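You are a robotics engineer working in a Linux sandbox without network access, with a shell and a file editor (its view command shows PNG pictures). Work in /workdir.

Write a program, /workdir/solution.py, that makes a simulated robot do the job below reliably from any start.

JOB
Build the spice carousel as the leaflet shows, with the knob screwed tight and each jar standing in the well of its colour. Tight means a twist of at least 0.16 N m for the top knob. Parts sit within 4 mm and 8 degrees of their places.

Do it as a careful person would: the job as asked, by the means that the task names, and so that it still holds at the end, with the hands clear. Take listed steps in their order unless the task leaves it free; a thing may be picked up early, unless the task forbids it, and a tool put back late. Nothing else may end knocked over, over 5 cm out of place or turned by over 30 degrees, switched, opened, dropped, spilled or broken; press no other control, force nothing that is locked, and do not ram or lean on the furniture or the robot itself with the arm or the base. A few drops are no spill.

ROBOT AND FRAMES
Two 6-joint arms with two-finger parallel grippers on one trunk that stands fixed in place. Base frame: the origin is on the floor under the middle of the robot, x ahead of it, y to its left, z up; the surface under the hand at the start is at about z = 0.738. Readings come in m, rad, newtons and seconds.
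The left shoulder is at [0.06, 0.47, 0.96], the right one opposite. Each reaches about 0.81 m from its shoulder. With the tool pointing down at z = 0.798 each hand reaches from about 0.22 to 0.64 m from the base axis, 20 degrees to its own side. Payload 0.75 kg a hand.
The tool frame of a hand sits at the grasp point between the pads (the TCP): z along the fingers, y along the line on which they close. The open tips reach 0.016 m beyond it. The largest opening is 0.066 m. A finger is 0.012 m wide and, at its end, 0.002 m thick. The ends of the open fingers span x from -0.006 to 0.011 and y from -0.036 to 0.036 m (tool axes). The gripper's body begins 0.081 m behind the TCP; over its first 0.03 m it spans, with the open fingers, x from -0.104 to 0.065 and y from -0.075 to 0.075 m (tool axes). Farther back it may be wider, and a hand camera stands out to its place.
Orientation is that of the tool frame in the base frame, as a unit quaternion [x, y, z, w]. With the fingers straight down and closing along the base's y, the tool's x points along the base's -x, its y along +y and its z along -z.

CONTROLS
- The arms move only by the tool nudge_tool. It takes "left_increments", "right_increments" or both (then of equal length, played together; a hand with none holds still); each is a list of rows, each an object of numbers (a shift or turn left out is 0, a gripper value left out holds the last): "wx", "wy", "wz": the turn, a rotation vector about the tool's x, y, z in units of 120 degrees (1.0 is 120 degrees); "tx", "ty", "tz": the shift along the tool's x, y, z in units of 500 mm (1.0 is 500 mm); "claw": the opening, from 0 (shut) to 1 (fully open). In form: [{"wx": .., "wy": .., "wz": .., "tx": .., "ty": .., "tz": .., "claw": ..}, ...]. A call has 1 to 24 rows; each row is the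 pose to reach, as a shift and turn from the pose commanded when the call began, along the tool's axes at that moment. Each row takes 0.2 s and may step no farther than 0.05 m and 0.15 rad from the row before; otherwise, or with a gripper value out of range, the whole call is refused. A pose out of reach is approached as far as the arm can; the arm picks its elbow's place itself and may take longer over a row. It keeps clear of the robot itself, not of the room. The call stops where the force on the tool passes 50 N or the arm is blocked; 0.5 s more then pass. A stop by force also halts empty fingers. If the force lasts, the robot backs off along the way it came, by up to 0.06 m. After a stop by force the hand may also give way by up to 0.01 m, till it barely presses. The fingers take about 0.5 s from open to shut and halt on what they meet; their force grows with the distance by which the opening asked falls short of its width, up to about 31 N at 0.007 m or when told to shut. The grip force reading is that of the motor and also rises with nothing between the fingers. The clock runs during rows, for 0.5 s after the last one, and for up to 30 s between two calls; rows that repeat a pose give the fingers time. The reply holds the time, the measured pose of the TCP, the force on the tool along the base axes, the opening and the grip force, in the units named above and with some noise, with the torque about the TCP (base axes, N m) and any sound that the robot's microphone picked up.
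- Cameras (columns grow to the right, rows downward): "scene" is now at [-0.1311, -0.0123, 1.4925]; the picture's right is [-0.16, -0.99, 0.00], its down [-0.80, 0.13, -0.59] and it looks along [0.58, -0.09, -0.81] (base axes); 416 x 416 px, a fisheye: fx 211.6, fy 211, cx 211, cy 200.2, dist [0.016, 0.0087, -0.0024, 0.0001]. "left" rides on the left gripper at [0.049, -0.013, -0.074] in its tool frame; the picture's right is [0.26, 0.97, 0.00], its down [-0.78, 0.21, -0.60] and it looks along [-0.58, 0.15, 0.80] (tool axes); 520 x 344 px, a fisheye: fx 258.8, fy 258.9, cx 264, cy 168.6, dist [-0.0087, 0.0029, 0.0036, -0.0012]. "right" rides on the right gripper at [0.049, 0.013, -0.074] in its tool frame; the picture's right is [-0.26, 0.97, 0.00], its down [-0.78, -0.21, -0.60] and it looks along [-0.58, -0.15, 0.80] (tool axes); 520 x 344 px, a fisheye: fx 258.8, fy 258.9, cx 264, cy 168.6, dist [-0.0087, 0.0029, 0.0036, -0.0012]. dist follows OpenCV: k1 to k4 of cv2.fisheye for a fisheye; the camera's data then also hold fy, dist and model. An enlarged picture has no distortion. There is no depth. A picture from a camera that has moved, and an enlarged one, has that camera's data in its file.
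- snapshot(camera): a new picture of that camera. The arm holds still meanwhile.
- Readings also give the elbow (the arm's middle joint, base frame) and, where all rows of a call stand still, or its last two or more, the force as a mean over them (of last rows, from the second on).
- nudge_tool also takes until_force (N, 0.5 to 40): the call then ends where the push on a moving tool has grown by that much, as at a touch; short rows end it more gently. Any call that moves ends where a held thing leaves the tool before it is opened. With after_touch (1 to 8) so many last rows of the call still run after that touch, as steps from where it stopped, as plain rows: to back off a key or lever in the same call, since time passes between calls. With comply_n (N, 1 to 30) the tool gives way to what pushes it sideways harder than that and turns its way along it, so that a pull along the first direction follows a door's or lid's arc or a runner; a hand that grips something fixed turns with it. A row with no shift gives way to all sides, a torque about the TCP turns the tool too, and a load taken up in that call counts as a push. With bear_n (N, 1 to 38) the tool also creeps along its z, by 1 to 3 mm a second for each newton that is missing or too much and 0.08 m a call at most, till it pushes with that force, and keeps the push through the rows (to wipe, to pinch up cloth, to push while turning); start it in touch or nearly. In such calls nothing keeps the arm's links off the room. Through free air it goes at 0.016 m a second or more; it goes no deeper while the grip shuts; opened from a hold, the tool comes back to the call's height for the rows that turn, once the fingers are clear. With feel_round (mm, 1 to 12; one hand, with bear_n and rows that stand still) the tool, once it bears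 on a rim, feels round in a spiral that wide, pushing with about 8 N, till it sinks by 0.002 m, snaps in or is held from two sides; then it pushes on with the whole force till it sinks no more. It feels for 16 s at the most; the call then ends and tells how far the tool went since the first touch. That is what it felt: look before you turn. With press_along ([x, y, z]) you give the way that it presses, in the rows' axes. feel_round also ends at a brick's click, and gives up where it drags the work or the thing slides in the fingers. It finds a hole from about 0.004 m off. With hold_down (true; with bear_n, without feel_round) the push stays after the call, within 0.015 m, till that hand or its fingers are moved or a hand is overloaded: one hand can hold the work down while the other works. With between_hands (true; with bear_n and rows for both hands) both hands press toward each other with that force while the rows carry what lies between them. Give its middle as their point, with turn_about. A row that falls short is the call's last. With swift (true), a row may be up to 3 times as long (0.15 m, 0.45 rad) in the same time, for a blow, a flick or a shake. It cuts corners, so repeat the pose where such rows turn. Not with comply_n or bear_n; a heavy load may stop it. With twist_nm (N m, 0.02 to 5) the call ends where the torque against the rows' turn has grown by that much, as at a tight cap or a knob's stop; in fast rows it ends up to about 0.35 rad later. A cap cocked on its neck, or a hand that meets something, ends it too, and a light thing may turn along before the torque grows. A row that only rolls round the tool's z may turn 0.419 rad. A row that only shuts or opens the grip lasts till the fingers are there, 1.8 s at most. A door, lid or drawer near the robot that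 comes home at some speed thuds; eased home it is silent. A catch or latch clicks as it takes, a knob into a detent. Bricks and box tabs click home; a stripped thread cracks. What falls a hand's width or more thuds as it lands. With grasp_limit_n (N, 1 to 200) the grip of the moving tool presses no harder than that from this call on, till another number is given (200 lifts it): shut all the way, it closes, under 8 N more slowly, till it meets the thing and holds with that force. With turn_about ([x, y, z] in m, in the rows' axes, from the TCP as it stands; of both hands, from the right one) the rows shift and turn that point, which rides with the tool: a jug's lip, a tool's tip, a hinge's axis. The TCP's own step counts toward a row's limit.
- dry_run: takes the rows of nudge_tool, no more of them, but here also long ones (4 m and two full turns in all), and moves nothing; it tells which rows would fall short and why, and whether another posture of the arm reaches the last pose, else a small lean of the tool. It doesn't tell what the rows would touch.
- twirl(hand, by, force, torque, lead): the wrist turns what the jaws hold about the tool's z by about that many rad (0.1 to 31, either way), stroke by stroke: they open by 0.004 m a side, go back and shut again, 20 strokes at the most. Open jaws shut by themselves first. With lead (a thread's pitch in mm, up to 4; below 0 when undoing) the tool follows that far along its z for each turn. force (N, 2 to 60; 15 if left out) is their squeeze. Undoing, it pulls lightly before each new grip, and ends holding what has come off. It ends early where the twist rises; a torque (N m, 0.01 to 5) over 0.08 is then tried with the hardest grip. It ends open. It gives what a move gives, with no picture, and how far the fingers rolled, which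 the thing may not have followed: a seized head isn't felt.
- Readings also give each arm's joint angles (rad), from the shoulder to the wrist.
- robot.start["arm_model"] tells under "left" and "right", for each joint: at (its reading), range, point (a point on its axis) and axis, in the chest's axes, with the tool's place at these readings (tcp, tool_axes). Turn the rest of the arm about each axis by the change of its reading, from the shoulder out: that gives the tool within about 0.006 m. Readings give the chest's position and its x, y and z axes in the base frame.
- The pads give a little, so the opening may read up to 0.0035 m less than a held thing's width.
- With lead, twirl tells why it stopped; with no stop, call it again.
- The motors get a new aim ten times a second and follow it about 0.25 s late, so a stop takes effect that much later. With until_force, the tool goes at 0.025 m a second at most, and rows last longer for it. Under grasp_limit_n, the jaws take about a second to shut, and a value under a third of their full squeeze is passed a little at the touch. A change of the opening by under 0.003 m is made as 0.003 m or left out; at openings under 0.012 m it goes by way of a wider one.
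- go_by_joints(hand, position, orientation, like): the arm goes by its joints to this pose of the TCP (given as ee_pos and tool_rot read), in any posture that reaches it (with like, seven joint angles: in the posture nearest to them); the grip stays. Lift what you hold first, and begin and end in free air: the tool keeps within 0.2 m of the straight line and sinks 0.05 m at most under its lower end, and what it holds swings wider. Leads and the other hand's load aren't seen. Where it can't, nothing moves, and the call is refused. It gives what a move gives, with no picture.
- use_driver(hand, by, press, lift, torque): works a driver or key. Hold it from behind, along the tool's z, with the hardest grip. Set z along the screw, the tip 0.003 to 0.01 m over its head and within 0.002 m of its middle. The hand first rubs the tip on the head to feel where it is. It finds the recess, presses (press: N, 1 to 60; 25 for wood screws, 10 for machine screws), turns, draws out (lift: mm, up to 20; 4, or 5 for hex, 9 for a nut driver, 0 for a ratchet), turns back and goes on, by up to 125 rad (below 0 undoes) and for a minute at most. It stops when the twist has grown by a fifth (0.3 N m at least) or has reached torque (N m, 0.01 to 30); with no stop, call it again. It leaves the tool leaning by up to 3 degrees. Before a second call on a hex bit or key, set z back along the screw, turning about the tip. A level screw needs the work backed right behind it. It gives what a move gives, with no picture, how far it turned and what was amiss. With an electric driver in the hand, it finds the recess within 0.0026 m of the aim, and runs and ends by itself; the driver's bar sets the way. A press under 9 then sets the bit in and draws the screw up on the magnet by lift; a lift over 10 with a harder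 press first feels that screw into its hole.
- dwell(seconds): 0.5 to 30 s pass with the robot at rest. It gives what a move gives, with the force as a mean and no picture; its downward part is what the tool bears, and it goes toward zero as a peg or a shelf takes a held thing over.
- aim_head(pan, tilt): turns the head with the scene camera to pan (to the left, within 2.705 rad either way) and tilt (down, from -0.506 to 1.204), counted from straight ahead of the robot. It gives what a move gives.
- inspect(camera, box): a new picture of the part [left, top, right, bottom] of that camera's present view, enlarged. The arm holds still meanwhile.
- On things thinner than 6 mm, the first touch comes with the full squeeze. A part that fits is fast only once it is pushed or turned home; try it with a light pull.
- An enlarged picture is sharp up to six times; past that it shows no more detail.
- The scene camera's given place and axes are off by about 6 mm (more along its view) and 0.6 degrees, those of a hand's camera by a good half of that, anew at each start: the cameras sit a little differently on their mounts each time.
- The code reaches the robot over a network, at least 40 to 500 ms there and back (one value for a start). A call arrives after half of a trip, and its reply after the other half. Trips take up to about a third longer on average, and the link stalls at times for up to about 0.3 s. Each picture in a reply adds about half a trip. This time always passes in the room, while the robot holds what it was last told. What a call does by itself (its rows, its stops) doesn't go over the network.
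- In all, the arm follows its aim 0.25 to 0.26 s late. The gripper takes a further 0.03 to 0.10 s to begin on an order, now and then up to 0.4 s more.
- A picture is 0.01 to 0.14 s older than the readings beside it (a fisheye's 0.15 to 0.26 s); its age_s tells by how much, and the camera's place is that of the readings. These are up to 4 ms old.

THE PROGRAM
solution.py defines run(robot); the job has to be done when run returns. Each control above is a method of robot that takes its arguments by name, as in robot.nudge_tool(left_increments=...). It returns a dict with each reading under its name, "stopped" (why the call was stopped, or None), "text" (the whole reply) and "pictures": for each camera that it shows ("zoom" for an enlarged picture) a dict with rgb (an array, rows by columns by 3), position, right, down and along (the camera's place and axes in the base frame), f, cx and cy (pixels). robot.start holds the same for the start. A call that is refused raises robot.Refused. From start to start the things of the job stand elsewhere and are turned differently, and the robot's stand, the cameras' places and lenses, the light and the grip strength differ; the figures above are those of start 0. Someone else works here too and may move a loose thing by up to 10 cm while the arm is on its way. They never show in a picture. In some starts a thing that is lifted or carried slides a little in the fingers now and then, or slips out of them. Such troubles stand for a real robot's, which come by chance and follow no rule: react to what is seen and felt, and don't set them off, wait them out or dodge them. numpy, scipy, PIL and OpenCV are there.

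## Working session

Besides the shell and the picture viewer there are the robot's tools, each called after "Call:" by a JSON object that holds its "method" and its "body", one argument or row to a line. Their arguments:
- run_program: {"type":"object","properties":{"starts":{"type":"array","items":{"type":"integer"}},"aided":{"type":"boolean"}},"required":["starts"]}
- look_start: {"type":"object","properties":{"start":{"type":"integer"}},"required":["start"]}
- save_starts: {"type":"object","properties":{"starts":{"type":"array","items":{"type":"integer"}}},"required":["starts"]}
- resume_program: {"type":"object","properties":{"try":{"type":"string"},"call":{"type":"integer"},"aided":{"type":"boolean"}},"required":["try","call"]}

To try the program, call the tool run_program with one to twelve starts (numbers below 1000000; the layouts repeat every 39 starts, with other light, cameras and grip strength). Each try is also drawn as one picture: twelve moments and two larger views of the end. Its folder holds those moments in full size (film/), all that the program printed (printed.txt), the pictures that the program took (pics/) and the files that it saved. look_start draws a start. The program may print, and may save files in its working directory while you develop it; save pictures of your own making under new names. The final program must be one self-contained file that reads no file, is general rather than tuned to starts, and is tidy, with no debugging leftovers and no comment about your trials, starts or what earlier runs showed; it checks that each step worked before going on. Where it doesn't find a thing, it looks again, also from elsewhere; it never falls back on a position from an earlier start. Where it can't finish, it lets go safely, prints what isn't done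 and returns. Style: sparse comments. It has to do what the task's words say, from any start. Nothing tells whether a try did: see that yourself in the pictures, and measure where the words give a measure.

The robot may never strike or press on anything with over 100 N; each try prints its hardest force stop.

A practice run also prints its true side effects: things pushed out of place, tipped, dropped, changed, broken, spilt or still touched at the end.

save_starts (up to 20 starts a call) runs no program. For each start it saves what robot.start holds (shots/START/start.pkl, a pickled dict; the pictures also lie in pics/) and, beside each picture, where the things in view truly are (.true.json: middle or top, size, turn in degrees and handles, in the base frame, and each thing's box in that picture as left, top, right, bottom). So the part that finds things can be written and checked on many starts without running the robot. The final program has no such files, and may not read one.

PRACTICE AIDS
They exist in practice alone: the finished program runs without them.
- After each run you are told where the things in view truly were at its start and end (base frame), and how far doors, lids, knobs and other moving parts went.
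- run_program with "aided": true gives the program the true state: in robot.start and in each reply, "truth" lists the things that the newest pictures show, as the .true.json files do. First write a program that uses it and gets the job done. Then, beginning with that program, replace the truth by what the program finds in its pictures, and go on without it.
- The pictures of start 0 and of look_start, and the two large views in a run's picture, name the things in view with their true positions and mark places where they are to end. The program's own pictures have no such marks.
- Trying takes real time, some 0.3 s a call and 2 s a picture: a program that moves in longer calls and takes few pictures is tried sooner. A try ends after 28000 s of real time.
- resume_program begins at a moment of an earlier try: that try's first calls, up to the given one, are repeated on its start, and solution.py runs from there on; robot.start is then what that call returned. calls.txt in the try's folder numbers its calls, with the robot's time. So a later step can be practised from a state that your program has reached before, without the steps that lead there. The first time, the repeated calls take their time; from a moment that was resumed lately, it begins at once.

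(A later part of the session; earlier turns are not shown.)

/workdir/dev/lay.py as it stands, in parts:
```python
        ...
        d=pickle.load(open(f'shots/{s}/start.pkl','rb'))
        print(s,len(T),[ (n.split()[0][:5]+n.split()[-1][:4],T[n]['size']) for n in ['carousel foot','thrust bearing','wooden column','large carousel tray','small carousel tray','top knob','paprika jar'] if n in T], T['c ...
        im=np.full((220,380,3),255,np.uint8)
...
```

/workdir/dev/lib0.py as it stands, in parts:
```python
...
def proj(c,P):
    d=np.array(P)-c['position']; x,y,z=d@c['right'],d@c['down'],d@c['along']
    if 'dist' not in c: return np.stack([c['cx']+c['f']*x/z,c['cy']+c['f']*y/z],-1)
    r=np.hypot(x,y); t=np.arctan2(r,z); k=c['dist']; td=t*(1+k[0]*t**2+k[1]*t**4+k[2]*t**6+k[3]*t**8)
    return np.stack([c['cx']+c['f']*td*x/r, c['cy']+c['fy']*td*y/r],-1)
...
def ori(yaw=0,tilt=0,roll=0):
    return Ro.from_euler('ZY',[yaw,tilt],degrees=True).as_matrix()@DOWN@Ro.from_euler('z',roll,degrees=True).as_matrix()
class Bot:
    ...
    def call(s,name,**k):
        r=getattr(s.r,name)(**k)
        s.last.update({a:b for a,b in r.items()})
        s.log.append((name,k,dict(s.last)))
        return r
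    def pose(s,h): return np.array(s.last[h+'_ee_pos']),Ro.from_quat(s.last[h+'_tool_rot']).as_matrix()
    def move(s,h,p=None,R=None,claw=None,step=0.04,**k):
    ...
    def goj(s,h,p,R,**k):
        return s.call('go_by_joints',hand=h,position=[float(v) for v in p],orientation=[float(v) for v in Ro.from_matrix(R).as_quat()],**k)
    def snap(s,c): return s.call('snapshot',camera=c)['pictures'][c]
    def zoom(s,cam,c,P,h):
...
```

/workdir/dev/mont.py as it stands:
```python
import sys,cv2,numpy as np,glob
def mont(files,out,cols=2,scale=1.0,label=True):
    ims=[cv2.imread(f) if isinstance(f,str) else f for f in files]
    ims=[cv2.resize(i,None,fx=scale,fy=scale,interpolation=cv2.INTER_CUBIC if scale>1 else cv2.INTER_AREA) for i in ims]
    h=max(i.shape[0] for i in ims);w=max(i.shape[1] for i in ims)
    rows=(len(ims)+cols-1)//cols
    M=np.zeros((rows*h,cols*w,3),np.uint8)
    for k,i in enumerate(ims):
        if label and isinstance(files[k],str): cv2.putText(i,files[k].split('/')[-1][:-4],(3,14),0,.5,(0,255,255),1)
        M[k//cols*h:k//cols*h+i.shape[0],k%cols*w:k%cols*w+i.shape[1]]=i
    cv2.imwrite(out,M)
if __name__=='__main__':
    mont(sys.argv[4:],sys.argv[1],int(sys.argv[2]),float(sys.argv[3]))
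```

View /workdir/dev/m.png

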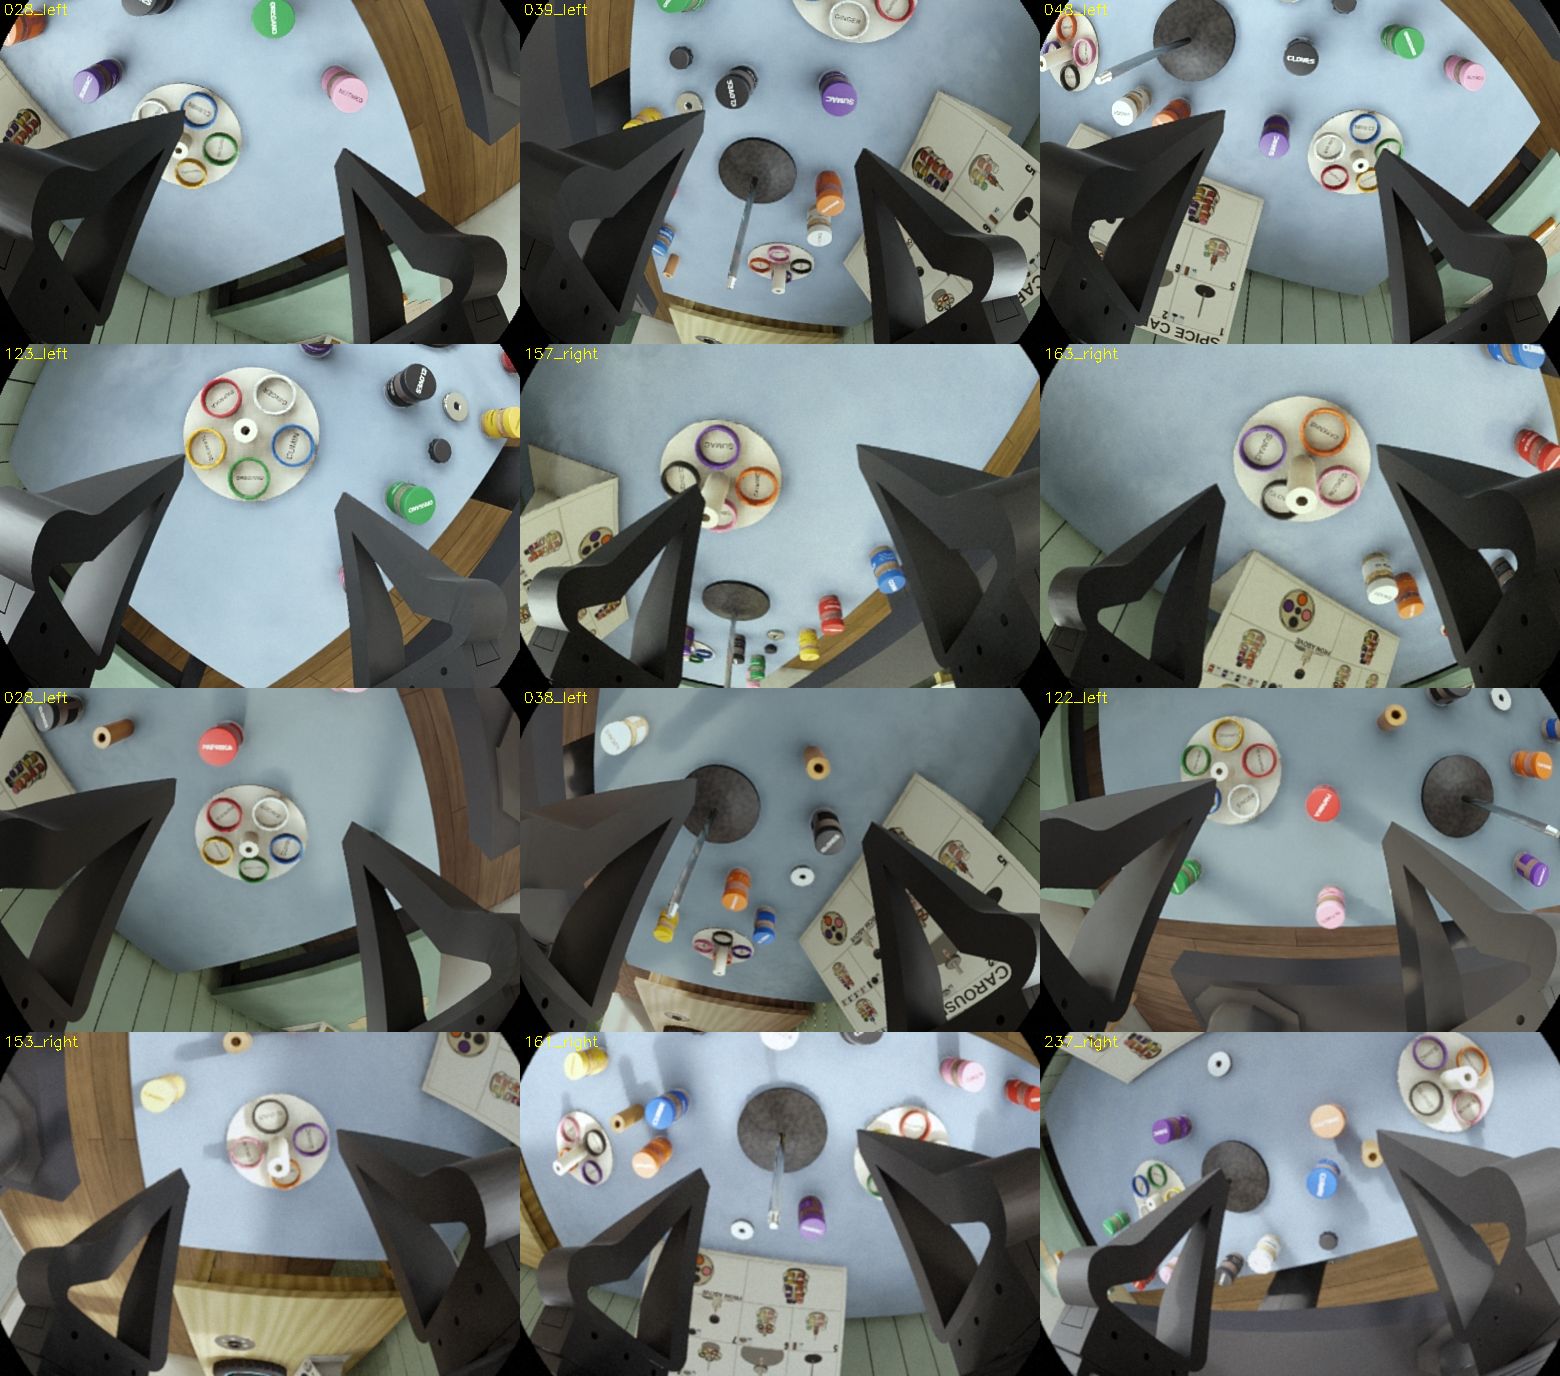

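```bash
cd /workdir; cat > dev/fit0.py <<'E'
import numpy as np,cv2,pickle
from scipy.spatial.transform import Rotation as Ro
np.set_printoptions(precision=4,suppress=True,linewidth=200)
rv=lambda w:Ro.from_rotvec(w).as_matrix()
class Cam:
    def __init__(s,c):
        s.c=c;R=np.c_[c['right'],c['down'],c['along']];u,_,v=np.linalg.svd(R);s.R=u@v;s.p=np.array(c['position'],float)
        s.R0,s.p0=s.R.copy(),s.p.copy()
        s.im=cv2.GaussianBlur(c['rgb'].astype(np.float32),(0,0),.7); s.mask=None; s.off=0.5
    def pc(s,Q):
        c=s.c;x,y,z=Q.T
        if 'dist' not in c: z=np.maximum(z,1e-3); return np.c_[c['cx']+c['f']*x/z,c['cy']+c['f']*y/z]-s.off
        r=np.hypot(x,y)+1e-12; t=np.arctan2(r,z); k=c['dist']; td=t*(1+k[0]*t**2+k[1]*t**4+k[2]*t**6+k[3]*t**8)
        td=np.where(t>1.12,10,td)
        return np.c_[c['cx']+c['f']*td*x/r,c['cy']+c['fy']*td*y/r]-s.off
    def proj(s,P): return s.pc((np.atleast_2d(P)-s.p)@s.R)
G=dict(fr=66.1,fh=10,rr=5,rh=206,sr=4,sh=217.9,jr=21.05,jl=56,jh=68.1,br=20.5,bh=48,Lr=84.5,Sr=76.7,th=4,LR=53,SR=47,wo=25.5,wi=22.5,wh=16,hr=14,hi=5.7,Lh=34.2,Sh=78.2,cr=13.5,ci=5.7,ch=62.2,er=20.3,ei=5.7,eh=9.9,kr=15,kh=20.1,a1=0,a2=0,hr2=14)
def tubes(n,g):
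    if 'foot' in n: t=[(0,0,g['fr'],0,0,g['fh']),(0,0,g['rr'],0,g['fh'],g['rh']),(0,0,g['sr'],0,g['rh'],g['sh'])]
    elif 'jar' in n: t=[(0,0,g['jr'],0,g['jl'],g['jh']),(0,0,g['br'],0,0,g['bh'])]
    elif 'large' in n: t=[(0,0,g['Lr'],0,0,g['th']),(0,0,g['hr'],g['hi'],g['th'],g['Lh'])]+[(g['LR']*np.cos(a),g['LR']*np.sin(a),g['wo'],g['wi'],g['th'],g['wh']) for a in np.radians(g['a1']+np.arange(5)*72)]
    elif 'small' in n: t=[(0,0,g['Sr'],0,0,g['th']),(0,0,g['hr2'],g['hi'],g['th'],g['Sh'])]+[(g['SR']*np.cos(a),g['SR']*np.sin(a),g['wo'],g['wi'],g['th'],g['wh']) for a in np.radians(g['a2']+np.arange(4)*90)]
    elif 'column' in n: t=[(0,0,g['cr'],g['ci'],0,g['ch'])]
    elif 'bearing' in n: t=[(0,0,g['er'],g['ei'],0,g['eh'])]
    elif 'knob' in n: t=[(0,0,g['kr'],0,0,g['kh'])]
    return np.array(t)*1e-3
def blocked(P,eye,T,eps=3e-4):
    D=eye-P; out=np.zeros(len(P),bool)
    for x,y,ro,ri,z0,z1 in T:
        a=D[:,0]**2+D[:,1]**2+1e-12;px,py=P[:,0]-x,P[:,1]-y;b=(px*D[:,0]+py*D[:,1])/a;c=(px**2+py**2)
        def span(r):
            d=b*b-(c-r*r)/a;q=np.sqrt(np.maximum(d,0));return -b-q,-b+q
        t0,t1=span(ro-eps);za,zb=(z0+eps-P[:,2])/D[:,2],(z1-eps-P[:,2])/D[:,2]
        lo=np.maximum(np.maximum(t0,np.minimum(za,zb)),0);hi=np.minimum(np.minimum(t1,np.maximum(za,zb)),1)
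        h=lo<hi
        if ri: i0,i1=span(ri+eps);h&=(lo<i0)|(hi>i1)
        out|=h
    return out
def samples(n,T,eye,px):
    S=[]  # tube, inner, zfrac, angle, is_line
    for k,(x,y,ro,ri,z0,z1) in enumerate(T):
        for inner,r in ((0,ro),(1,ri)):
            if not r: continue
            m=int(np.clip(2*np.pi*r/px/3,10,120))
            for zf in (0,1):
                if 'jar' in n and k==1: continue
                if 'knob' in n and zf==0: continue
                S+=[(k,inner,zf,a,0) for a in np.arange(m)*2*np.pi/m]
        d=np.hypot(eye[0]-x,eye[1]-y)
        if d>ro*1.2 and 'knob' not in n:
            m=int(np.clip((z1-z0)/px/5,0,40))
            for sg in (1,-1): S+=[(k,0,(j+.5)/m,np.arctan2(eye[1]-y,eye[0]-x)+sg*np.arccos(ro/d),1) for j in range(m)]
    return np.array(S)
def points(S,T):
    t=T[S[:,0].astype(int)];r=np.where(S[:,1]>0,t[:,3],t[:,2]);c,s=np.cos(S[:,3]),np.sin(S[:,3])
    return np.c_[t[:,0]+r*c,t[:,1]+r*s,t[:,4]+(t[:,5]-t[:,4])*S[:,2]],np.where(S[:,4:]>0,[0,0,1.],np.c_[-s,c,0*s])
def edges(cam,objs,sc,g):
    out={}
    for n,(R,p) in objs.items():
        T=tubes(n,g)*sc;eye=R.T@(cam.p-p);S=samples(n,T,eye,np.linalg.norm(eye)/cam.c['f']);P,D=points(S,T)
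        rad=np.c_[np.cos(S[:,3]),np.sin(S[:,3])]*(1-2*S[:,1:2]); facing=((eye-P)[:,:2]*rad).sum(1)>0
        crease=(S[:,4]==0)&(S[:,2]==1)&facing&(eye[2]>P[:,2])
        bore=(S[:,1]>0)&(T[S[:,0].astype(int),3]<.01)
        W=P@R.T+p;uv=cam.proj(W);t=cam.proj(W+D@R.T*1e-4)-uv;t/=np.linalg.norm(t,axis=1)[:,None]+1e-12
        h,w=cam.im.shape[:2];ok=(uv>4).all(1)&(uv[:,0]<w-5)&(uv[:,1]<h-5)&~(crease&~bore)
        if cam.mask is not None: ok[ok]=cam.mask[uv[ok,1].astype(int),uv[ok,0].astype(int)]==0
        for m,(R2,p2) in objs.items():
            if ok.any(): ok[ok]=~blocked((W[ok]-p2)@R2,R2.T@(cam.p-p2),tubes(m,g)*sc)
        if ok.sum()>5: out[n]=(S[ok],W[ok],uv[ok],np.c_[t[ok,1],-t[ok,0]])
    return out
def look(im,uv): 
    sh=uv.shape[:-1];uv=uv.reshape(len(uv),-1,2).astype(np.float32)
    return cv2.remap(im,uv[...,0],uv[...,1],cv2.INTER_LINEAR,borderMode=cv2.BORDER_REPLICATE).reshape(*sh,-1)
def find(cam,uv,nn,w):
    o=np.arange(-w-1,w+1.01,.5);pr=look(cam.im,uv[:,None]+o[None,:,None]*nn[:,None]);gr=np.linalg.norm(pr[:,2:]-pr[:,:-2],axis=2);o=o[1:-1]
    gr=cv2.GaussianBlur(gr,(5,1),1.0)
    pk=(gr[:,1:-1]>=gr[:,2:])&(gr[:,1:-1]>gr[:,:-2]);sc=pk*np.sqrt(gr[:,1:-1])*np.exp(-.5*(o[1:-1]/w*1.3)**2)
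    k=sc.argmax(1)+1;i=np.arange(len(k));a,b,c=gr[i,k-1],gr[i,k],gr[i,k+1]
    return o[k]+.25*(a-c)/np.minimum(a-2*b+c,-1e-6),(sc.max(1)>0)*np.clip((b-3)/10,0,1)
def coarse(cam,E,rng=32):
    uv=np.vstack([e[2] for e in E.values()]);nn=np.vstack([e[3] for e in E.values()]);W=np.vstack([e[1] for e in E.values()])
    k=np.linspace(0,len(uv)-1,250).astype(int);W,nn=W[k],nn[k]
    im=cv2.GaussianBlur(cam.im,(0,0),1.2);Q=(W-cam.p)@cam.R
    g=np.radians(np.arange(-7,7.1,.7));ws=np.array([(a,b,c) for a in g for b in g for c in g[::2]])
    U=cam.pc(np.einsum('nj,kji->kni',Q,rv(ws)).reshape(-1,3)).reshape(len(ws),-1,2)
    d=np.linalg.norm(look(im,U+nn*1.5)-look(im,U-nn*1.5),axis=2);tt=nn[:,::-1]*[1,-1];d2=np.linalg.norm(look(im,U+tt*1.5)-look(im,U-tt*1.5),axis=2)
    sc=((d-d2)/(np.hypot(d,d2)+15)).mean(1);cam.R=cam.R@rv(ws[sc.argmax()]);return sc.max()
def pnp(cam,objs,sc,g,ws=(6,5,4,3,2,2,1.5,1.5)):
    for w in ws:
        E=edges(cam,objs,sc,g);W,uv,nn=[np.vstack([e[i] for e in E.values()]) for i in (1,2,3)]
        d,q=find(cam,uv,nn,w);d=np.where(q>0,d,0);Q=(W-cam.p)@cam.R
        Gr=np.stack([((cam.pc(Q+e*1e-5)-uv)*nn).sum(1)/1e-5 for e in np.eye(3)],1);J=-np.c_[Gr,np.cross(Q,Gr)]
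        x=np.zeros(6)
        for it in range(6):
            wt=q/(1+((d-J@x)/(w*.25))**2);H=J.T@(J*wt[:,None])+np.diag([1/.003**2]*3+[1/.02**2]*3);x=np.linalg.solve(H,J.T@(wt*d))
        cam.p=cam.p+cam.R@x[:3];cam.R=cam.R@rv(x[3:])
    cam.H=H
    return ((abs(d-J@x)<1)*(q>0)).mean(),len(d)
def draw(cam,objs,sc,g,k=2):
    im=cv2.resize(cam.c['rgb'][...,::-1],None,fx=k,fy=k,interpolation=cv2.INTER_CUBIC)
    for e in edges(cam,objs,sc,g).values():
        for u in e[2]: cv2.circle(im,tuple((((u+.5)*k-.5)*16).astype(int)),10,(255,0,255),-1,cv2.LINE_AA,4)
    return im
def finger_mask(h):
    m=np.zeros((344,520),np.uint8)
    for poly in ([(0,115),(200,78),(200,135),(115,344),(0,344)],[(322,120),(355,120),(520,225),(520,344),(345,344)]):
        p=np.array(poly)
        if h=='right': p[:,0]=528-p[:,0]
        cv2.fillPoly(m,[p],1)
    return m
def load(run):
    st,log=pickle.load(open(run+'/log.pkl','rb'));T={};cams=[]
    for name,k,r in log:
        for t in r.get('truth',[]): T.setdefault(t['name'],t)
        if name in('snapshot','inspect'):
            c=Cam(r['pictures']['zoom' if name=='inspect' else k['camera']]);c.name=k['camera'];c.read=r;c.zoom=name=='inspect'
            if c.name!='scene' and not c.zoom: c.mask=finger_mask(c.name)
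            cams.append(c)
    T.pop('leaflet',None)
    sc=(T['carousel foot']['size'][2]+T['carousel foot']['size'][0]+T['large carousel tray']['size'][0]+T['small carousel tray']['size'][0])/(.2179+.13229+.16901+.15341)
    z=np.mean([t['centre'][2]-tubes(n,G)[:,5].max()*sc/2 for n,t in T.items() if 'jar' not in n])
    objs={n:(rv([0,0,np.radians(t['yaw'])]),np.r_[t['centre'][:2],z]) for n,t in T.items()}
    return cams,objs,sc
E
cat > dev/t1.py <<'E'
from fit0 import *
from mont import mont
cams,objs,sc=load('../runs/007_start9')
ims=[]
for c in [cams[i] for i in (1,2,6,7)]:
    print(coarse(c,edges(c,objs,sc,G)) if 0 else 0,pnp(c,objs,sc,G,(14,12,10,8,6,4,3,2,2)),c.p-c.p0,np.degrees(Ro.from_matrix(c.R0.T@c.R).as_rotvec()))
    ims.append(draw(c,objs,sc,G))
mont(ims,'m.png',2)
E
cd dev; python3 t1.py
```

```text
0 (np.float64(0.528), 625) [-0.0014 -0.0013 -0.0041] [-0.1399 -0.3916 -0.096 ]
0 (np.float64(0.6995565410199557), 902) [-0.0089  0.0011 -0.0031] [ 0.267  -0.1609 -0.2634]
0 (np.float64(0.7181286549707603), 855) [-0.0073 -0.0031 -0.0049] [ 0.261  -0.4474 -0.1565]
0 (np.float64(0.6991260923845194), 801) [-0.0066 -0.0041 -0.0119] [ 0.4988 -0.5112 -0.0467]
```

View /workdir/dev/m.png

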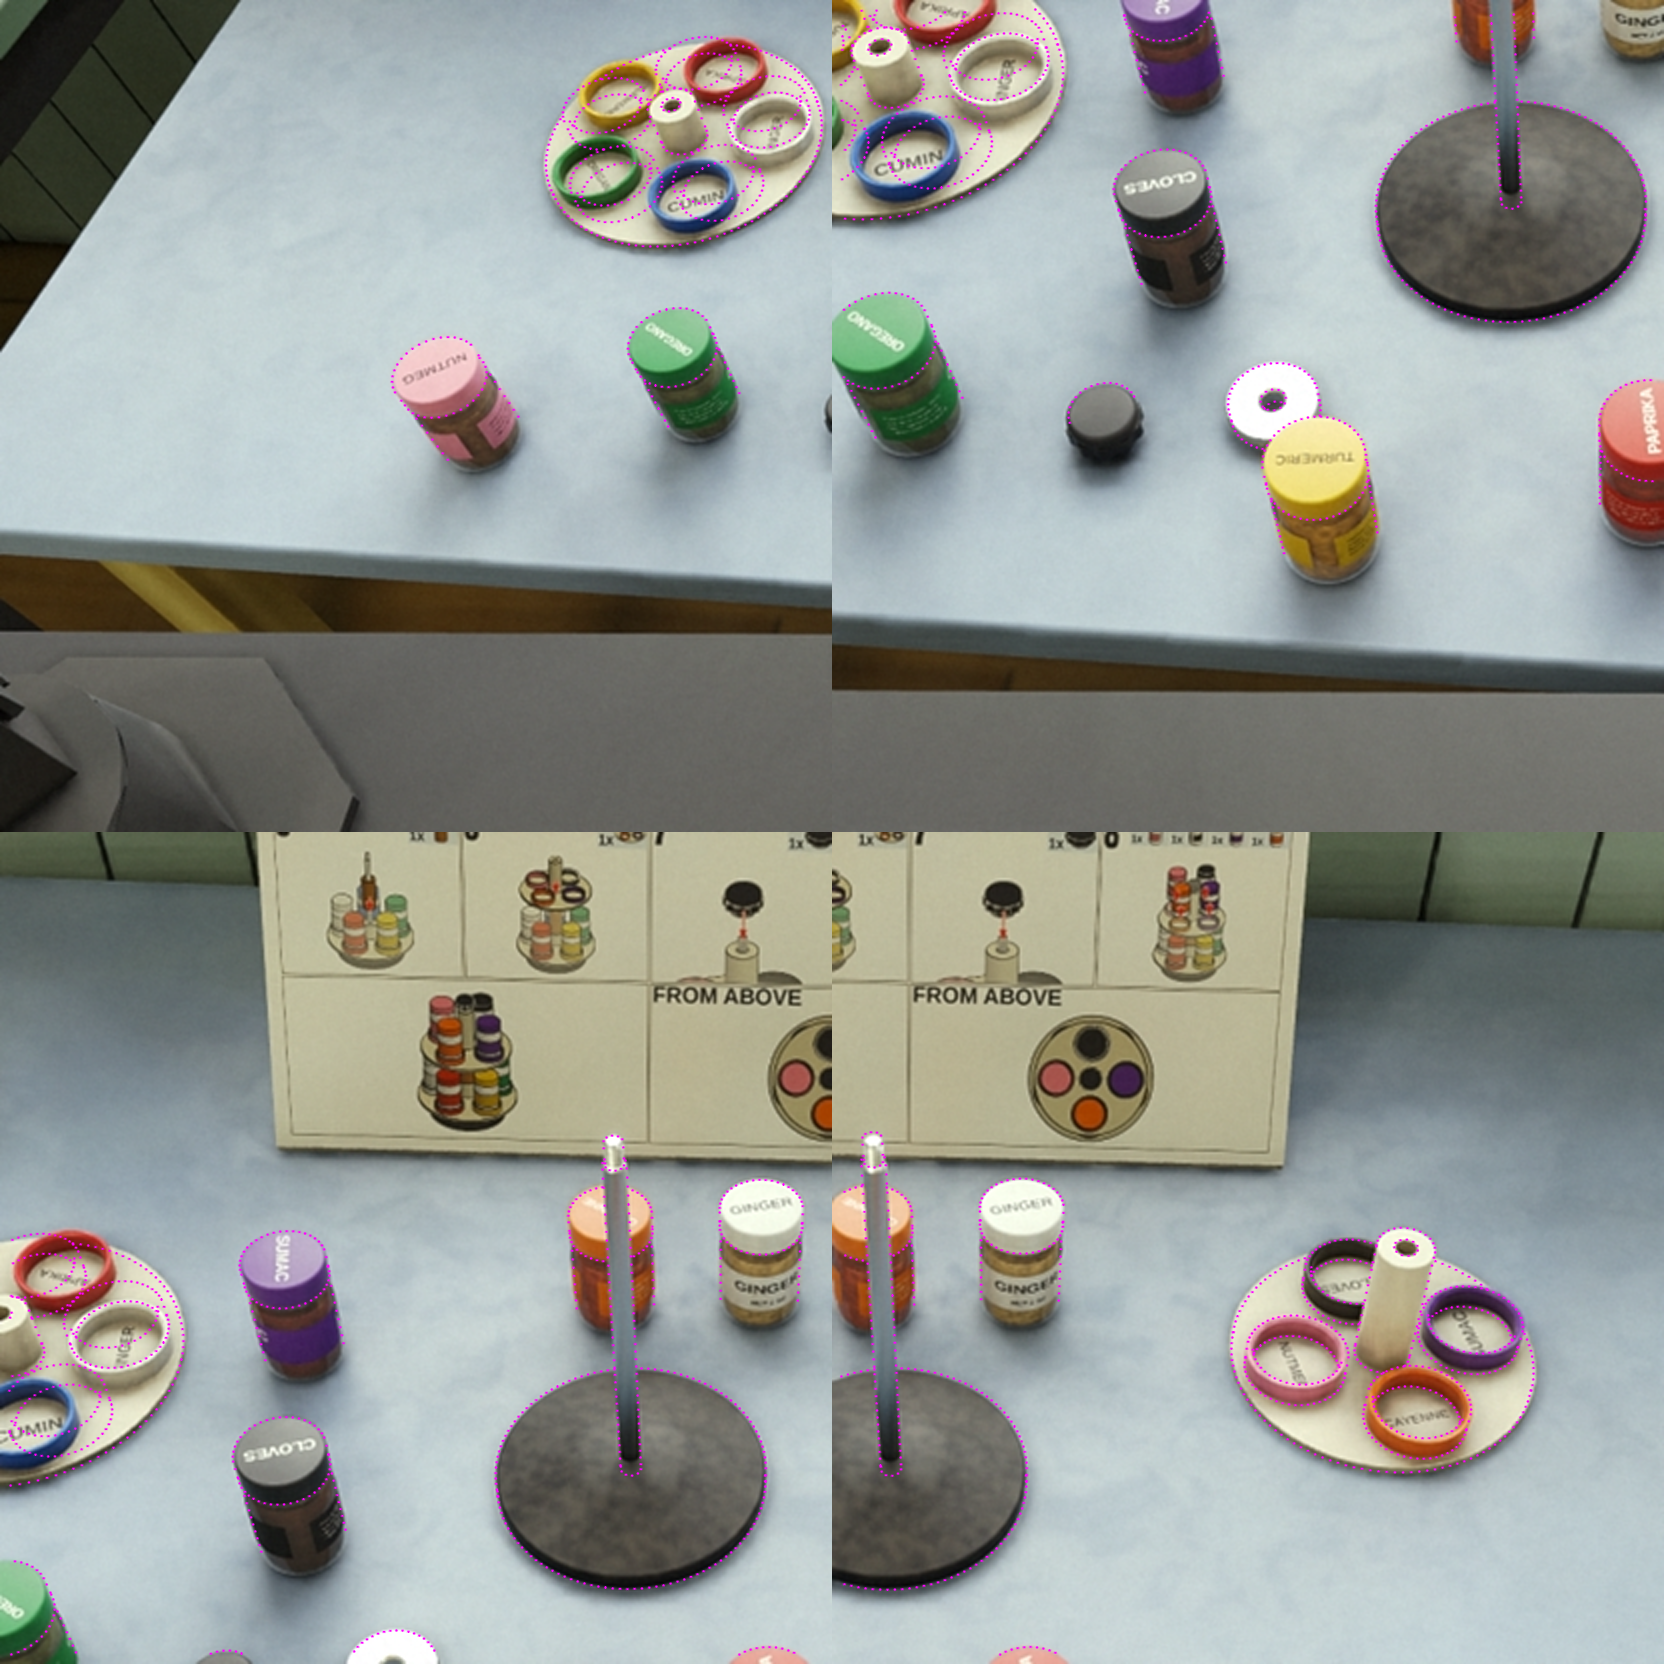

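```bash
cd /workdir/dev; python3 - <<'E'
import re
s=open('fit0.py').read()
s=s.replace("a1=0,a2=0,hr2=14)","a1=-90,a2=-90,hr2=14,fc=22)").replace("(0,0,g['rr'],0,g['fh'],g['rh'])","(0,0,g['rr'],0,g['fc'],g['rh'])")
open('fit0.py','w').write(s)
E
cat > t2.py <<'E'
from fit0 import *
import sys
runs=sys.argv[2:]
D=[]
for run in runs:
    cams,objs,sc=load('../runs/'+run); keep=[]
    for c in cams:
        if c.name=='scene':
            if c.zoom: keep.append(c)
            continue
        E=edges(c,objs,sc,G)
        if len(E)<3: continue
        q=coarse(c,E);r=pnp(c,objs,sc,G)
        if r[0]>.5: keep.append(c)
        else: print('bad',c.name,q,r)
    sz=[c for c in keep if c.name=='scene']
    res=[pnp(c,objs,sc,G,(14,12,10,8,6,4,3,2,2)) if len(edges(c,objs,sc,G))>2 else (0,0) for c in sz];b=sz[np.argmax([r[0]**3*r[1] for r in res])]
    for c in sz: c.R,c.p=b.R.copy(),b.p.copy()
    D.append([keep,objs,sc,{n:(R.copy(),p.copy()) for n,(R,p) in objs.items()},sc,np.zeros((3,3))])
gk=[k for k in G if k not in('a1','a2','bh')];G0=dict(G)
fixed='fr sh jr jh Lr Sr Lh Sh cr ch er eh kh'.split()
for it,w in enumerate([3,2.5,2,2,1.5,1.5,1.5,1.5]):
    idx=len(gk);blocks=[];lay=[]
    for d in D:
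        cams,objs,sc=d[:3];oi={n:idx+3*i for i,n in enumerate(objs)};idx+=3*len(objs);si=idx;idx+=1;li=idx;idx+=9;ci={};sci=idx;idx+=6
        for c in cams:
            if c.name=='scene': ci[c]=sci
            else: ci[c]=idx;idx+=6
            l=li+3*['scene','left','right'].index(c.name)
            for n,(S,W,uv,nn) in edges(c,objs,sc,G).items():
                R,p=objs[n];e,q=find(c,uv,nn,w);e=np.where(q>0,e,0);Q=(W-c.p)@c.R
                Gr=np.stack([((c.pc(Q+x*1e-5)-uv)*nn).sum(1)/1e-5 for x in np.eye(3)],1);Gw=Gr@c.R.T
                P0=points(S,tubes(n,G)*sc)[0]
                Jg=np.stack([((points(S,tubes(n,{**G,k:G[k]+1})*sc)[0]-P0)@R.T*Gw).sum(1) for k in gk],1)
                J=np.c_[Jg,Gw[:,:2],np.cross(W-p,Gw)[:,2],((W-p)*Gw).sum(1),-Gr,-np.cross(Q,Gr),((uv-[c.c['cx'],c.c['cy']])*nn).sum(1),nn]
                cols=np.r_[np.arange(len(gk)),oi[n]+np.arange(3),si,ci[c]+np.arange(6),l+np.arange(3)]
                blocks.append((cols,J,e,q))
        lay.append((oi,si,ci,li))
    H=np.zeros((idx,idx));b=np.zeros(idx)
    for cols,J,e,q in blocks:
        wt=q/(1+(e/(w*.3))**2)/.5**2;H[np.ix_(cols,cols)]+=J.T@(J*wt[:,None]);b[cols]+=J.T@(wt*e)
    def prior(i,err,s): H[i,i]+=1/s**2;b[i]+=err/s**2
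    for i,k in enumerate(gk): prior(i,G0[k]-G[k],.1 if k in fixed else 2)
    for d,(oi,si,ci,li) in zip(D,lay):
        for n,i in oi.items():
            for j in (0,1): prior(i+j,d[3][n][1][j]-d[1][n][1][j],.0003)
        prior(si,d[4]-d[2],.001)
        for j in range(9): prior(li+j,-d[5].flat[j],[.01,1,1][j%3])
    x=np.linalg.solve(H+np.eye(idx)*1e-3,b)
    for i,k in enumerate(gk): G[k]+=x[i]
    for d,(oi,si,ci,li) in zip(D,lay):
        d[2]*=1+x[si];d[5]+=x[li:li+9].reshape(3,3)
        for n,i in oi.items(): R,p=d[1][n];d[1][n]=(rv([0,0,x[i+2]])@R,p+[x[i],x[i+1],0])
        for c,i in ci.items():
            c.p=c.p+c.R@x[i:i+3];c.R=c.R@rv(x[i+3:i+6]);l=li+3*['scene','left','right'].index(c.name)
            c.c=dict(c.c);c.c['f']*=1+x[l];c.c['cx']+=x[l+1];c.c['cy']+=x[l+2]
            if 'fy' in c.c:c.c['fy']*=1+x[l]
    e=np.concatenate([b[2][b[3]>0] for b in blocks]);print(it,len(e),np.median(abs(e)))
print({k:round(float(v),2) for k,v in G.items()})
out=[]
for d in D:
    print('scale',d[2],d[4],'lens',d[5].ravel());c=d[0][0];print('scene',(c.p-c.p0)@c.R0,np.degrees(Ro.from_matrix(c.R0.T@c.R).as_rotvec()))
    out.append([(c.name,c.R0,c.p0,c.R,c.p,c.H,{k:v for k,v in c.read.items() if k.startswith(c.name)},c.read['clock']) for c in d[0] if c.name!='scene'])
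for c in D[0][0]:
    if c.name!='scene': print(c.name[0],np.array(c.read[c.name+'_joint angles'])[[0,1,3,4,5,6]].round(2),(1e3*(c.p-c.p0)).round(1),np.degrees(Ro.from_matrix(c.R@c.R0.T).as_rotvec()).round(2))
pickle.dump(out,open(sys.argv[1],'wb'))
E
time python3 t2.py cal1.pkl 007_start0 007_start5 007_start9
```

```text
bad left 0.44156724 (np.float64(0.4714064914992272), 647)
bad left 0.40018508 (np.float64(0.4975609756097561), 1025)
0 64627 0.52525769546628
1 64581 0.4006658121943474
2 63487 0.34456390142440796
3 63602 0.31239865720272064
4 61255 0.2689589858055115
5 61065 0.24846278131008148
6 60840 0.2358802706003189
7 60784 0.23066551983356476
{'fr': 65.97, 'fh': 7.88, 'rr': 4.88, 'rh': 204.23, 'sr': 4.06, 'sh': 217.56, 'jr': 20.77, 'jl': 55.01, 'jh': 67.67, 'br': 20.89, 'bh': 48.0, 'Lr': 85.57, 'Sr': 77.5, 'th': 5.46, 'LR': 56.02, 'SR': 47.99, 'wo': 25.48, 'wi': 21.56, 'wh': 13.14, 'hr': 13.92, 'hi': 4.73, 'Lh': 34.12, 'Sh': 77.98, 'cr': 13.61, 'ci': 5.33, 'ch': 61.98, 'er': 20.81, 'ei': 5.19, 'eh': 9.84, 'kr': 14.99, 'kh': 19.78, 'a1': -90.0, 'a2': -90.0, 'hr2': 14.13, 'fc': 20.38}
scale 1.0226920427679338 1.0228810157446366 lens [ 0.0048  0.8811 -0.3769  0.0015  0.2184  1.1455  0.001   0.7479  0.796 ]
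scene [-0.0015  0.0026 -0.0126] [-0.0086 -0.3853  0.0742]
scale 0.9704378323808206 0.9693581718975336 lens [ 0.0016  1.2744  0.6485  0.0007  0.8086  1.0044 -0.0005  0.5441  1.0462]
scene [0.0053 0.0058 0.0006] [-0.428  -1.0244  0.2038]
scale 0.9960628919451137 0.9961195938210852 lens [ 0.0037  1.2937 -0.5474  0.002   0.09    1.1558  0.0027 -0.0561  0.4671]
scene [ 0.003   0.0096 -0.002 ] [ 0.3045 -0.3805 -0.1204]
l [ 0.61  0.08  1.86 -0.    1.2  -1.91] [-2.6 -3.9  1.2] [-0.4 -2.8  0. ]
l [0.51 0.58 0.96 0.   1.63 0.61] [-5.2 -4.  -3.4] [-0.02 -2.94  0.6 ]
l [ 0.74  0.46  0.99  0.    1.68 -2.27] [-3.6 -6.3  1.9] [-0.49 -2.82  0.72]
l [ 0.65  0.4   1.33 -0.    1.41 -0.49] [-5.4 -5.1 -1.9] [-0.19 -3.08  0.4 ]
l [ 0.46 -0.04  1.74  0.    1.44  1.36] [-16.1 -20.5  -4.7] [ 3.48 -5.05 -0.15]
l [ 0.7  -0.07  2.01  0.16  0.67 -3.05] [-5.7 -5.6  4.6] [-0.75 -2.33  0.13]
l [ 0.68 -0.07  1.74  0.    1.11  2.75] [-4.3 -7.8  4.1] [-0.42 -2.44  0.23]
l [ 0.59 -0.07  1.87 -0.    0.6   2.54] [-8.8 -6.6  4.1] [-0.77 -2.47 -0.12]
l [ 0.58  0.09  1.86  2.61 -0.83  0.41] [-10.6  -0.5  -1.2] [2.26 0.5  1.09]
l [ 0.89 -0.22  2.06 -0.77  0.98 -1.33] [-5.9 -8.4  3.1] [-1.52 -1.91 -1.85]
l [0.11 0.28 1.61 0.36 0.97 2.65] [-4.  -2.9  3. ] [ 1.16 -2.14  0.76]
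l [ 0.22 -0.04  2.21  0.26  0.3  -2.46] [-3.8 -3.4  5.1] [ 0.29 -2.41 -0.2 ]
l [0.84 0.21 1.48 0.29 0.87 1.83] [-6.2 -5.5  2.2] [-0.89 -1.93  0.88]
l [ 0.45 -0.2   2.15 -0.3   0.44 -1.92] [-5.4 -6.2  5.1] [-0.86 -2.32 -1.14]
l [0.67 0.55 0.98 0.21 0.97 1.95] [-7.1 -6.4  1.3] [-0.65 -2.17  0.84]
r [ 0.2   0.35  1.18 -0.    1.62  1.31] [3.7 1.3 5.4] [ 0.53  1.15 -1.61]
r [0.84 0.55 0.86 0.   1.76 0.41] [0.8 1.  5.7] [-0.63  1.45 -1.62]
r [0.74 0.33 1.24 0.   1.57 2.52] [ 8.1 -3.2  3.3] [-0.49  1.83 -1.84]
r [ 0.21  0.3   1.57 -0.    1.25 -0.  ] [0.3 2.  5.8] [ 0.8   1.4  -2.15]
r [0.87 0.49 0.98 0.   1.7  2.16] [ 5.6 -1.6  2.6] [-0.82  1.28 -1.63]
r [ 0.24  0.46  1.33 -0.    1.35 -2.24] [ 0.7 -5.8  4.4] [ 0.55  1.76 -1.91]
r [ 0.42 -0.07  1.84  0.    1.37 -0.01] [-1.2  1.9  6.3] [ 0.37  1.51 -2.05]
r [ 0.62  0.16  1.42  0.    1.57 -0.21] [-1.9  0.1  6.3] [-0.06  1.56 -1.81]
r [ 0.41  0.31  1.22 -0.    1.62 -1.59] [-0.7 -4.4  5.5] [ 0.28  1.85 -1.7 ]
r [ 0.47  0.36  1.36 -2.61 -0.82  0.08] [ 7.5 -8.3  4. ] [ 1.33  0.51 -2.16]
r [ 0.59  0.08  1.74 -0.29  0.72  2.63] [ 4.8 -5.8  3.6] [ 0.67  1.78 -2.18]
r [ 0.29  0.49  1.19  0.12  1.16 -2.2 ] [-0.1 -6.7  1.4] [ 0.94  2.06 -1.52]
r [ 0.36  0.38  1.08 -0.02  1.51 -0.59] [-2.2 -2.3  3.3] [ 1.07  1.65 -1.61]
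r [ 0.34  0.18  1.39  0.    1.23 -2.77] [ 0.8 -7.1  1.9] [ 0.85  1.78 -1.68]
r [ 0.34  0.05  1.9   2.7  -0.58  0.03] [ 4.9 -5.5  7.1] [ 2.34 -0.61 -1.46]
r [ 0.59  0.06  1.6   0.09  0.95 -2.87] [ 4.2 -8.1  0.3] [ 0.41  2.4  -1.54]
r [ 0.45 -0.16  1.83  0.34  1.22  1.66] [ 4.9 -2.1  5.1] [ 0.32  1.94 -1.43]
real	0m57.744s
user	0m58.659s
sys	0m1.541s
```

```bash
cd /workdir/dev; cat > kin0.py <<'E'
import numpy as np
from scipy.spatial.transform import Rotation as Ro
rv=lambda w:Ro.from_rotvec(w).as_matrix()
Rz=lambda a:rv([0,0,a]);Ry=lambda a:rv([0,a,0])
def fk(h,q,dl=np.zeros(4)):
    sg=-1 if h=='left' else 1
    p=np.array([.06,-sg*.47,.96]);R=Rz(sg*q[0]);P=[p];A=[sg*R[:,2]]
    R=R@Ry(q[1]);P.append(p);A.append(R[:,1]);p=p+R@[.05955+dl[3],0,.3+dl[0]]
    R=R@Ry(q[2]);P.append(p);A.append(R[:,1]);p=p+R@[0,0,.3+dl[1]]
    R=R@Rz(sg*q[3]);P.append(p);A.append(sg*R[:,2])
    R=R@Ry(q[4]);P.append(p);A.append(R[:,1])
    R=R@Rz(sg*q[5]);P.append(p);A.append(sg*R[:,2])
    return R,p+R@[0,0,.1997+dl[2]],np.array(P),np.array(A)
def grav(h,q):
    R,p,P,A=fk(h,q)
    ms=[(.8,P[1]*.3+P[2]*.7,2),(.75,P[2]*.45+P[3]*.55,3),(.75,P[3]*.6+p*.4,6)]
    return np.array([sum(m*np.cross(c-P[j],[0,0,-9.81])@A[j] for m,c,k in ms if j<k) for j in range(6)])
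E
cat > t3.py <<'E'
from kin0 import *
import pickle,sys
from scipy.optimize import least_squares
np.set_printoptions(precision=2,suppress=True,linewidth=200)
for D in pickle.load(open(sys.argv[1],'rb')):
  for h in('left','right'):
    d=[x for x in D if x[0]==h];Q=[np.array(x[6][h+'_joint angles'])[[0,1,3,4,5,6]] for x in d]
    e=np.array([fk(h,q)[1]-x[6][h+'_ee_pos'] for q,x in zip(Q,d)])*1e3
    gs=[grav(h,q) for q in Q]
    for mode in (0,1,2):
        def res(x,raw=False):
            o=[]
            for q,g,(_,R0,p0,R,p,H,r,_) in zip(Q,gs,d):
                Ra,pa=fk(h,q)[:2];Rb,pb=fk(h,q+x[:6]+g*np.r_[0,x[12:16],0],x[19:23])[:2]
                Rm=Ra.T@R0@rv(x[9:12]);pm=Ra.T@(p0-pa)+x[6:9]
                B=rv(np.r_[x[23:25],0]);S=np.array([.06,.47*(1 if h=='left' else -1),.96])
                Rc=B@Rb@Rm;pc=S+B@(pb+Rb@pm-S)+x[16:19]
                o.append(np.r_[(pc+Rc[:,2]*.15-p-R[:,2]*.15)*1e3,np.degrees(Ro.from_matrix(Rc@R.T).as_rotvec())*(1 if raw else 4)])
            if raw: return np.array(o)
            sg=np.r_[[.05]*6,[.004]*3,[.008]*3,[.02 if mode else 1e-6]*4,[.005 if mode>1 else 1e-6]*7,[.01 if mode>1 else 1e-6]*2]
            return np.r_[np.ravel(o),x/sg*.5]
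        s=least_squares(res,np.zeros(25),x_scale=.01,max_nfev=8,loss='soft_l1',f_scale=3);s=least_squares(res,s.x,x_scale=.01,max_nfev=10,loss='cauchy',f_scale=2);x=s.x;o=res(x,True)
        print(h,mode,len(d),'off',np.degrees(x[:6]),'mnt',x[6:9]*1e3,np.degrees(x[9:12]),'sag',np.degrees(x[12:16]),'geo',x[16:23]*1e3 if mode>1 else '','res',1.48*np.median(abs(o),0))
  print(e.mean(0),e.std(0))
E
python3 t3.py cal1.pkl
```

```text
left 0 15 off [ 1.24 -0.8   1.19 -1.7  -2.7   1.71] mnt [ 0.82  1.18 -1.14] [ 0.07 -0.06 -0.16] sag [ 0.  0.  0. -0.] geo  res [1.57 2.36 1.38 0.2  0.25 0.11]
left 1 15 off [ 1.26 -1.57  1.11 -1.67 -2.68  1.71] mnt [ 0.83  0.99 -0.16] [ 0.07 -0.13 -0.2 ] sag [0.11 0.05 0.69 0.06] geo  res [0.87 2.18 0.55 0.33 0.26 0.08]
left 2 15 off [ 0.48 -0.24 -0.41 -1.54 -2.48  1.03] mnt [ 1.41  0.48 -0.24] [-0.08  0.04 -0.01] sag [ 0.02  0.14 -0.08 -0.02] geo [-8.13 -2.11 -0.58 -0.19  0.05 -0.38  0.06] res [0.31 0.46 0.46 0.13 0.13 0.04]
right 0 17 off [-0.65  0.69 -0.72  0.96  1.36  1.13] mnt [ 1.16  2.16 -5.75] [-0.18  0.08  0.09] sag [-0.  0. -0.  0.] geo  res [0.84 1.02 0.59 0.19 0.15 0.09]
right 1 17 off [-0.65  0.99 -1.03  0.95  1.36  1.13] mnt [ 1.23  2.18 -5.95] [-0.19  0.09  0.1 ] sag [-0.04  0.09 -0.27 -0.19] geo  res [0.82 1.09 0.48 0.18 0.15 0.09]
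right 2 17 off [-0.31 -0.02 -0.1   1.1   1.24  1.43] mnt [ 1.31  2.53 -1.46] [-0.11  0.08  0.1 ] sag [0.03 0.14 0.34 0.01] geo [ 5.15 -1.37  0.33  0.76  0.27 -2.29  0.2 ] res [0.29 0.38 0.42 0.1  0.06 0.04]
[ 0.08 -0.11  0.11] [0.31 0.26 0.27]
left 0 19 off [ 0.3  -0.84  0.95  0.27 -1.67  6.84] mnt [-4.73  3.65  6.03] [ 0.01  0.28 -0.03] sag [ 0.  0. -0.  0.] geo  res [0.92 0.8  1.6  0.07 0.25 0.08]
left 1 19 off [ 0.32 -1.58  0.79  0.24 -1.71  6.89] mnt [-4.6   3.44  6.72] [ 0.01  0.29 -0.02] sag [0.1  0.07 0.03 0.28] geo  res [0.68 0.68 0.6  0.16 0.11 0.07]
left 2 19 off [-0.09 -0.12 -1.25  0.36 -1.57  6.48] mnt [-5.05  3.32  2.67] [-0.1   0.35  0.05] sag [-0.01  0.27 -0.04  0.01] geo [-7.25  0.53  0.48  0.18 -0.34  4.24  0.69] res [0.52 0.4  0.23 0.04 0.1  0.05]
right 0 11 off [-1.37  0.57 -0.89  2.42  1.81 -2.51] mnt [ 4.18 -0.81 -2.71] [-0.27 -0.19 -0.18] sag [-0.  0. -0. -0.] geo  res [0.56 1.12 0.48 0.29 0.13 0.08]
right 1 11 off [-1.37  1.19 -2.59  2.41  1.87 -2.5 ] mnt [ 4.12 -0.79 -3.14] [-0.3  -0.24 -0.22] sag [-0.08  0.48 -0.49 -0.93] geo  res [0.46 1.09 0.43 0.3  0.08 0.08]
right 2 11 off [-0.72  0.29  0.15  2.24  1.32 -1.92] mnt [ 3.37 -1.27 -0.82] [-0.23 -0.13 -0.13] sag [-0.01  0.04 -0.02  0.04] geo [ 5.84 -2.58  1.44  0.29  0.13 -1.29  0.14] res [0.37 0.3  0.26 0.06 0.04 0.07]
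[ 0.06 -0.03  0.11] [0.18 0.27 0.35]
left 0 16 off [-0.79  1.37 -1.65  0.88  2.76 -1.46] mnt [ 5.02  1.37 -1.98] [-0.22 -0.1  -0.11] sag [-0. -0. -0. -0.] geo  res [0.76 1.72 1.44 0.12 0.28 0.03]
left 1 16 off [-0.79  2.09 -0.4   0.86  2.82 -1.47] mnt [ 5.04  1.53 -2.56] [-0.2  -0.18 -0.16] sag [-0.09 -0.41 -1.49  0.53] geo  res [0.78 1.76 0.84 0.17 0.17 0.05]
left 2 16 off [-0.15  0.5  -0.89  0.78  2.44 -0.83] mnt [5.21 1.18 0.08] [-0.12 -0.23 -0.18] sag [0.   0.24 0.11 0.14] geo [ 6.96  2.32  3.52 -1.22  0.96  0.13  0.56] res [0.29 0.23 0.48 0.06 0.08 0.05]
right 0 14 off [-0.38  0.51 -0.16  0.31  0.33 -1.38] mnt [ 1.17  3.09 -4.05] [-0.15 -0.18 -0.21] sag [-0. -0. -0.  0.] geo  res [0.71 0.88 0.41 0.13 0.14 0.04]
right 1 14 off [-0.37  0.93  0.49  0.26  0.34 -1.39] mnt [ 1.19  3.03 -4.29] [-0.13 -0.13 -0.18] sag [-0.06 -0.2  -1.    0.19] geo  res [0.65 0.88 0.5  0.11 0.14 0.04]
right 2 14 off [-0.08 -0.62  0.36  0.08  0.31 -1.08] mnt [ 1.45  3.82 -0.63] [-0.12 -0.18 -0.21] sag [ 0.03  0.04 -0.12  0.18] geo [ 4.34  0.01  1.3   0.17 -0.3  -0.98 -0.53] res [0.42 0.37 0.41 0.07 0.08 0.04]
[-0.01 -0.14 -0.02] [0.29 0.3  0.38]
```

```bash
cd /workdir; cat >> dev/kin0.py <<'E'
def ik(h,R,p,near):
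    sg=-1 if h=='left' else 1
    w=p-.1997*R[:,2]-[.06,-sg*.47,.96];a=np.hypot(.05955,.3);d=np.linalg.norm(w);off=np.arctan2(.05955,.3)
    yaw=np.arctan2(w[1],w[0]);bend=np.arccos((d*d-a*a-.09)/(.6*a));up=np.arccos(w[2]/d)-np.arccos((d*d+a*a-.09)/(2*a*d))
    M=(Rz(yaw)@Ry(up+bend)).T@R;o=[]
    for f in(1,-1): o.append(np.array([sg*yaw,up-off,bend+off,sg*np.arctan2(f*M[1,2],f*M[0,2]),f*np.arccos(M[2,2]),sg*np.arctan2(f*M[2,1],-f*M[2,0])]))
    return min(o,key=lambda q:abs(q-near).sum())
E
cat dev/lib0.py dev/kin0.py - > solution.py <<'E'
def run(robot):
    b=Bot(robot);out=[]
    rng=np.random.default_rng(0)
    b.move('right',b.pose('right')[0]*[1,1,0]+[0,0,1.05]);b.move('left',b.pose('left')[0]*[1,1,0]+[0,0,1.05])
    b.move('right',[.25,-.7,1.1],ori(-50))
    h='left'
    for q0 in ([.4,.5,1.0,.3,.8,1.0],[.2,-.2,1.7,0,1.5,0]):
        q=np.array(q0);R,p=fk(h,q)[:2]
        b.goj(h,p,R,like=q0[:2]+[0]+q0[2:]);b.call('dwell',seconds=1)
        def go(q1,n,tag,hold=0):
            nonlocal q
            R0,p0=fk(h,q)[:2];rows=[]
            for i in range(1,n+1+hold):
                R,p=fk(h,q+(q1-q)*min(i/n,1))[:2]
                rows.append(dict(zip(['tx','ty','tz','wx','wy','wz'],[float(v) for v in np.r_[R0.T@(p-p0)*2,Ro.from_matrix(R0.T@R).as_rotvec()/np.radians(120)]])))
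            b.call('nudge_tool',left_increments=rows);q=q1
            p,R=b.pose(h);a=ik(h,R,p,q);f=b.last['left_wrist_force']
            b.call('dwell',seconds=1);p,R=b.pose(h);out.append((tag,q,a,ik(h,R,p,q),f,b.last['left_mean force']))
        for s,n in((1,8),(-1,14),(1,14)):
            for i in range(n): go(q+s*.003,1,'s')
        for i in range(14): go(np.array(q0)+rng.uniform(-.1,.1,6),[3,10][i%2],'r')
    pickle.dump(out,open('o.pkl','wb'))
E
```

```text
(no output)
```

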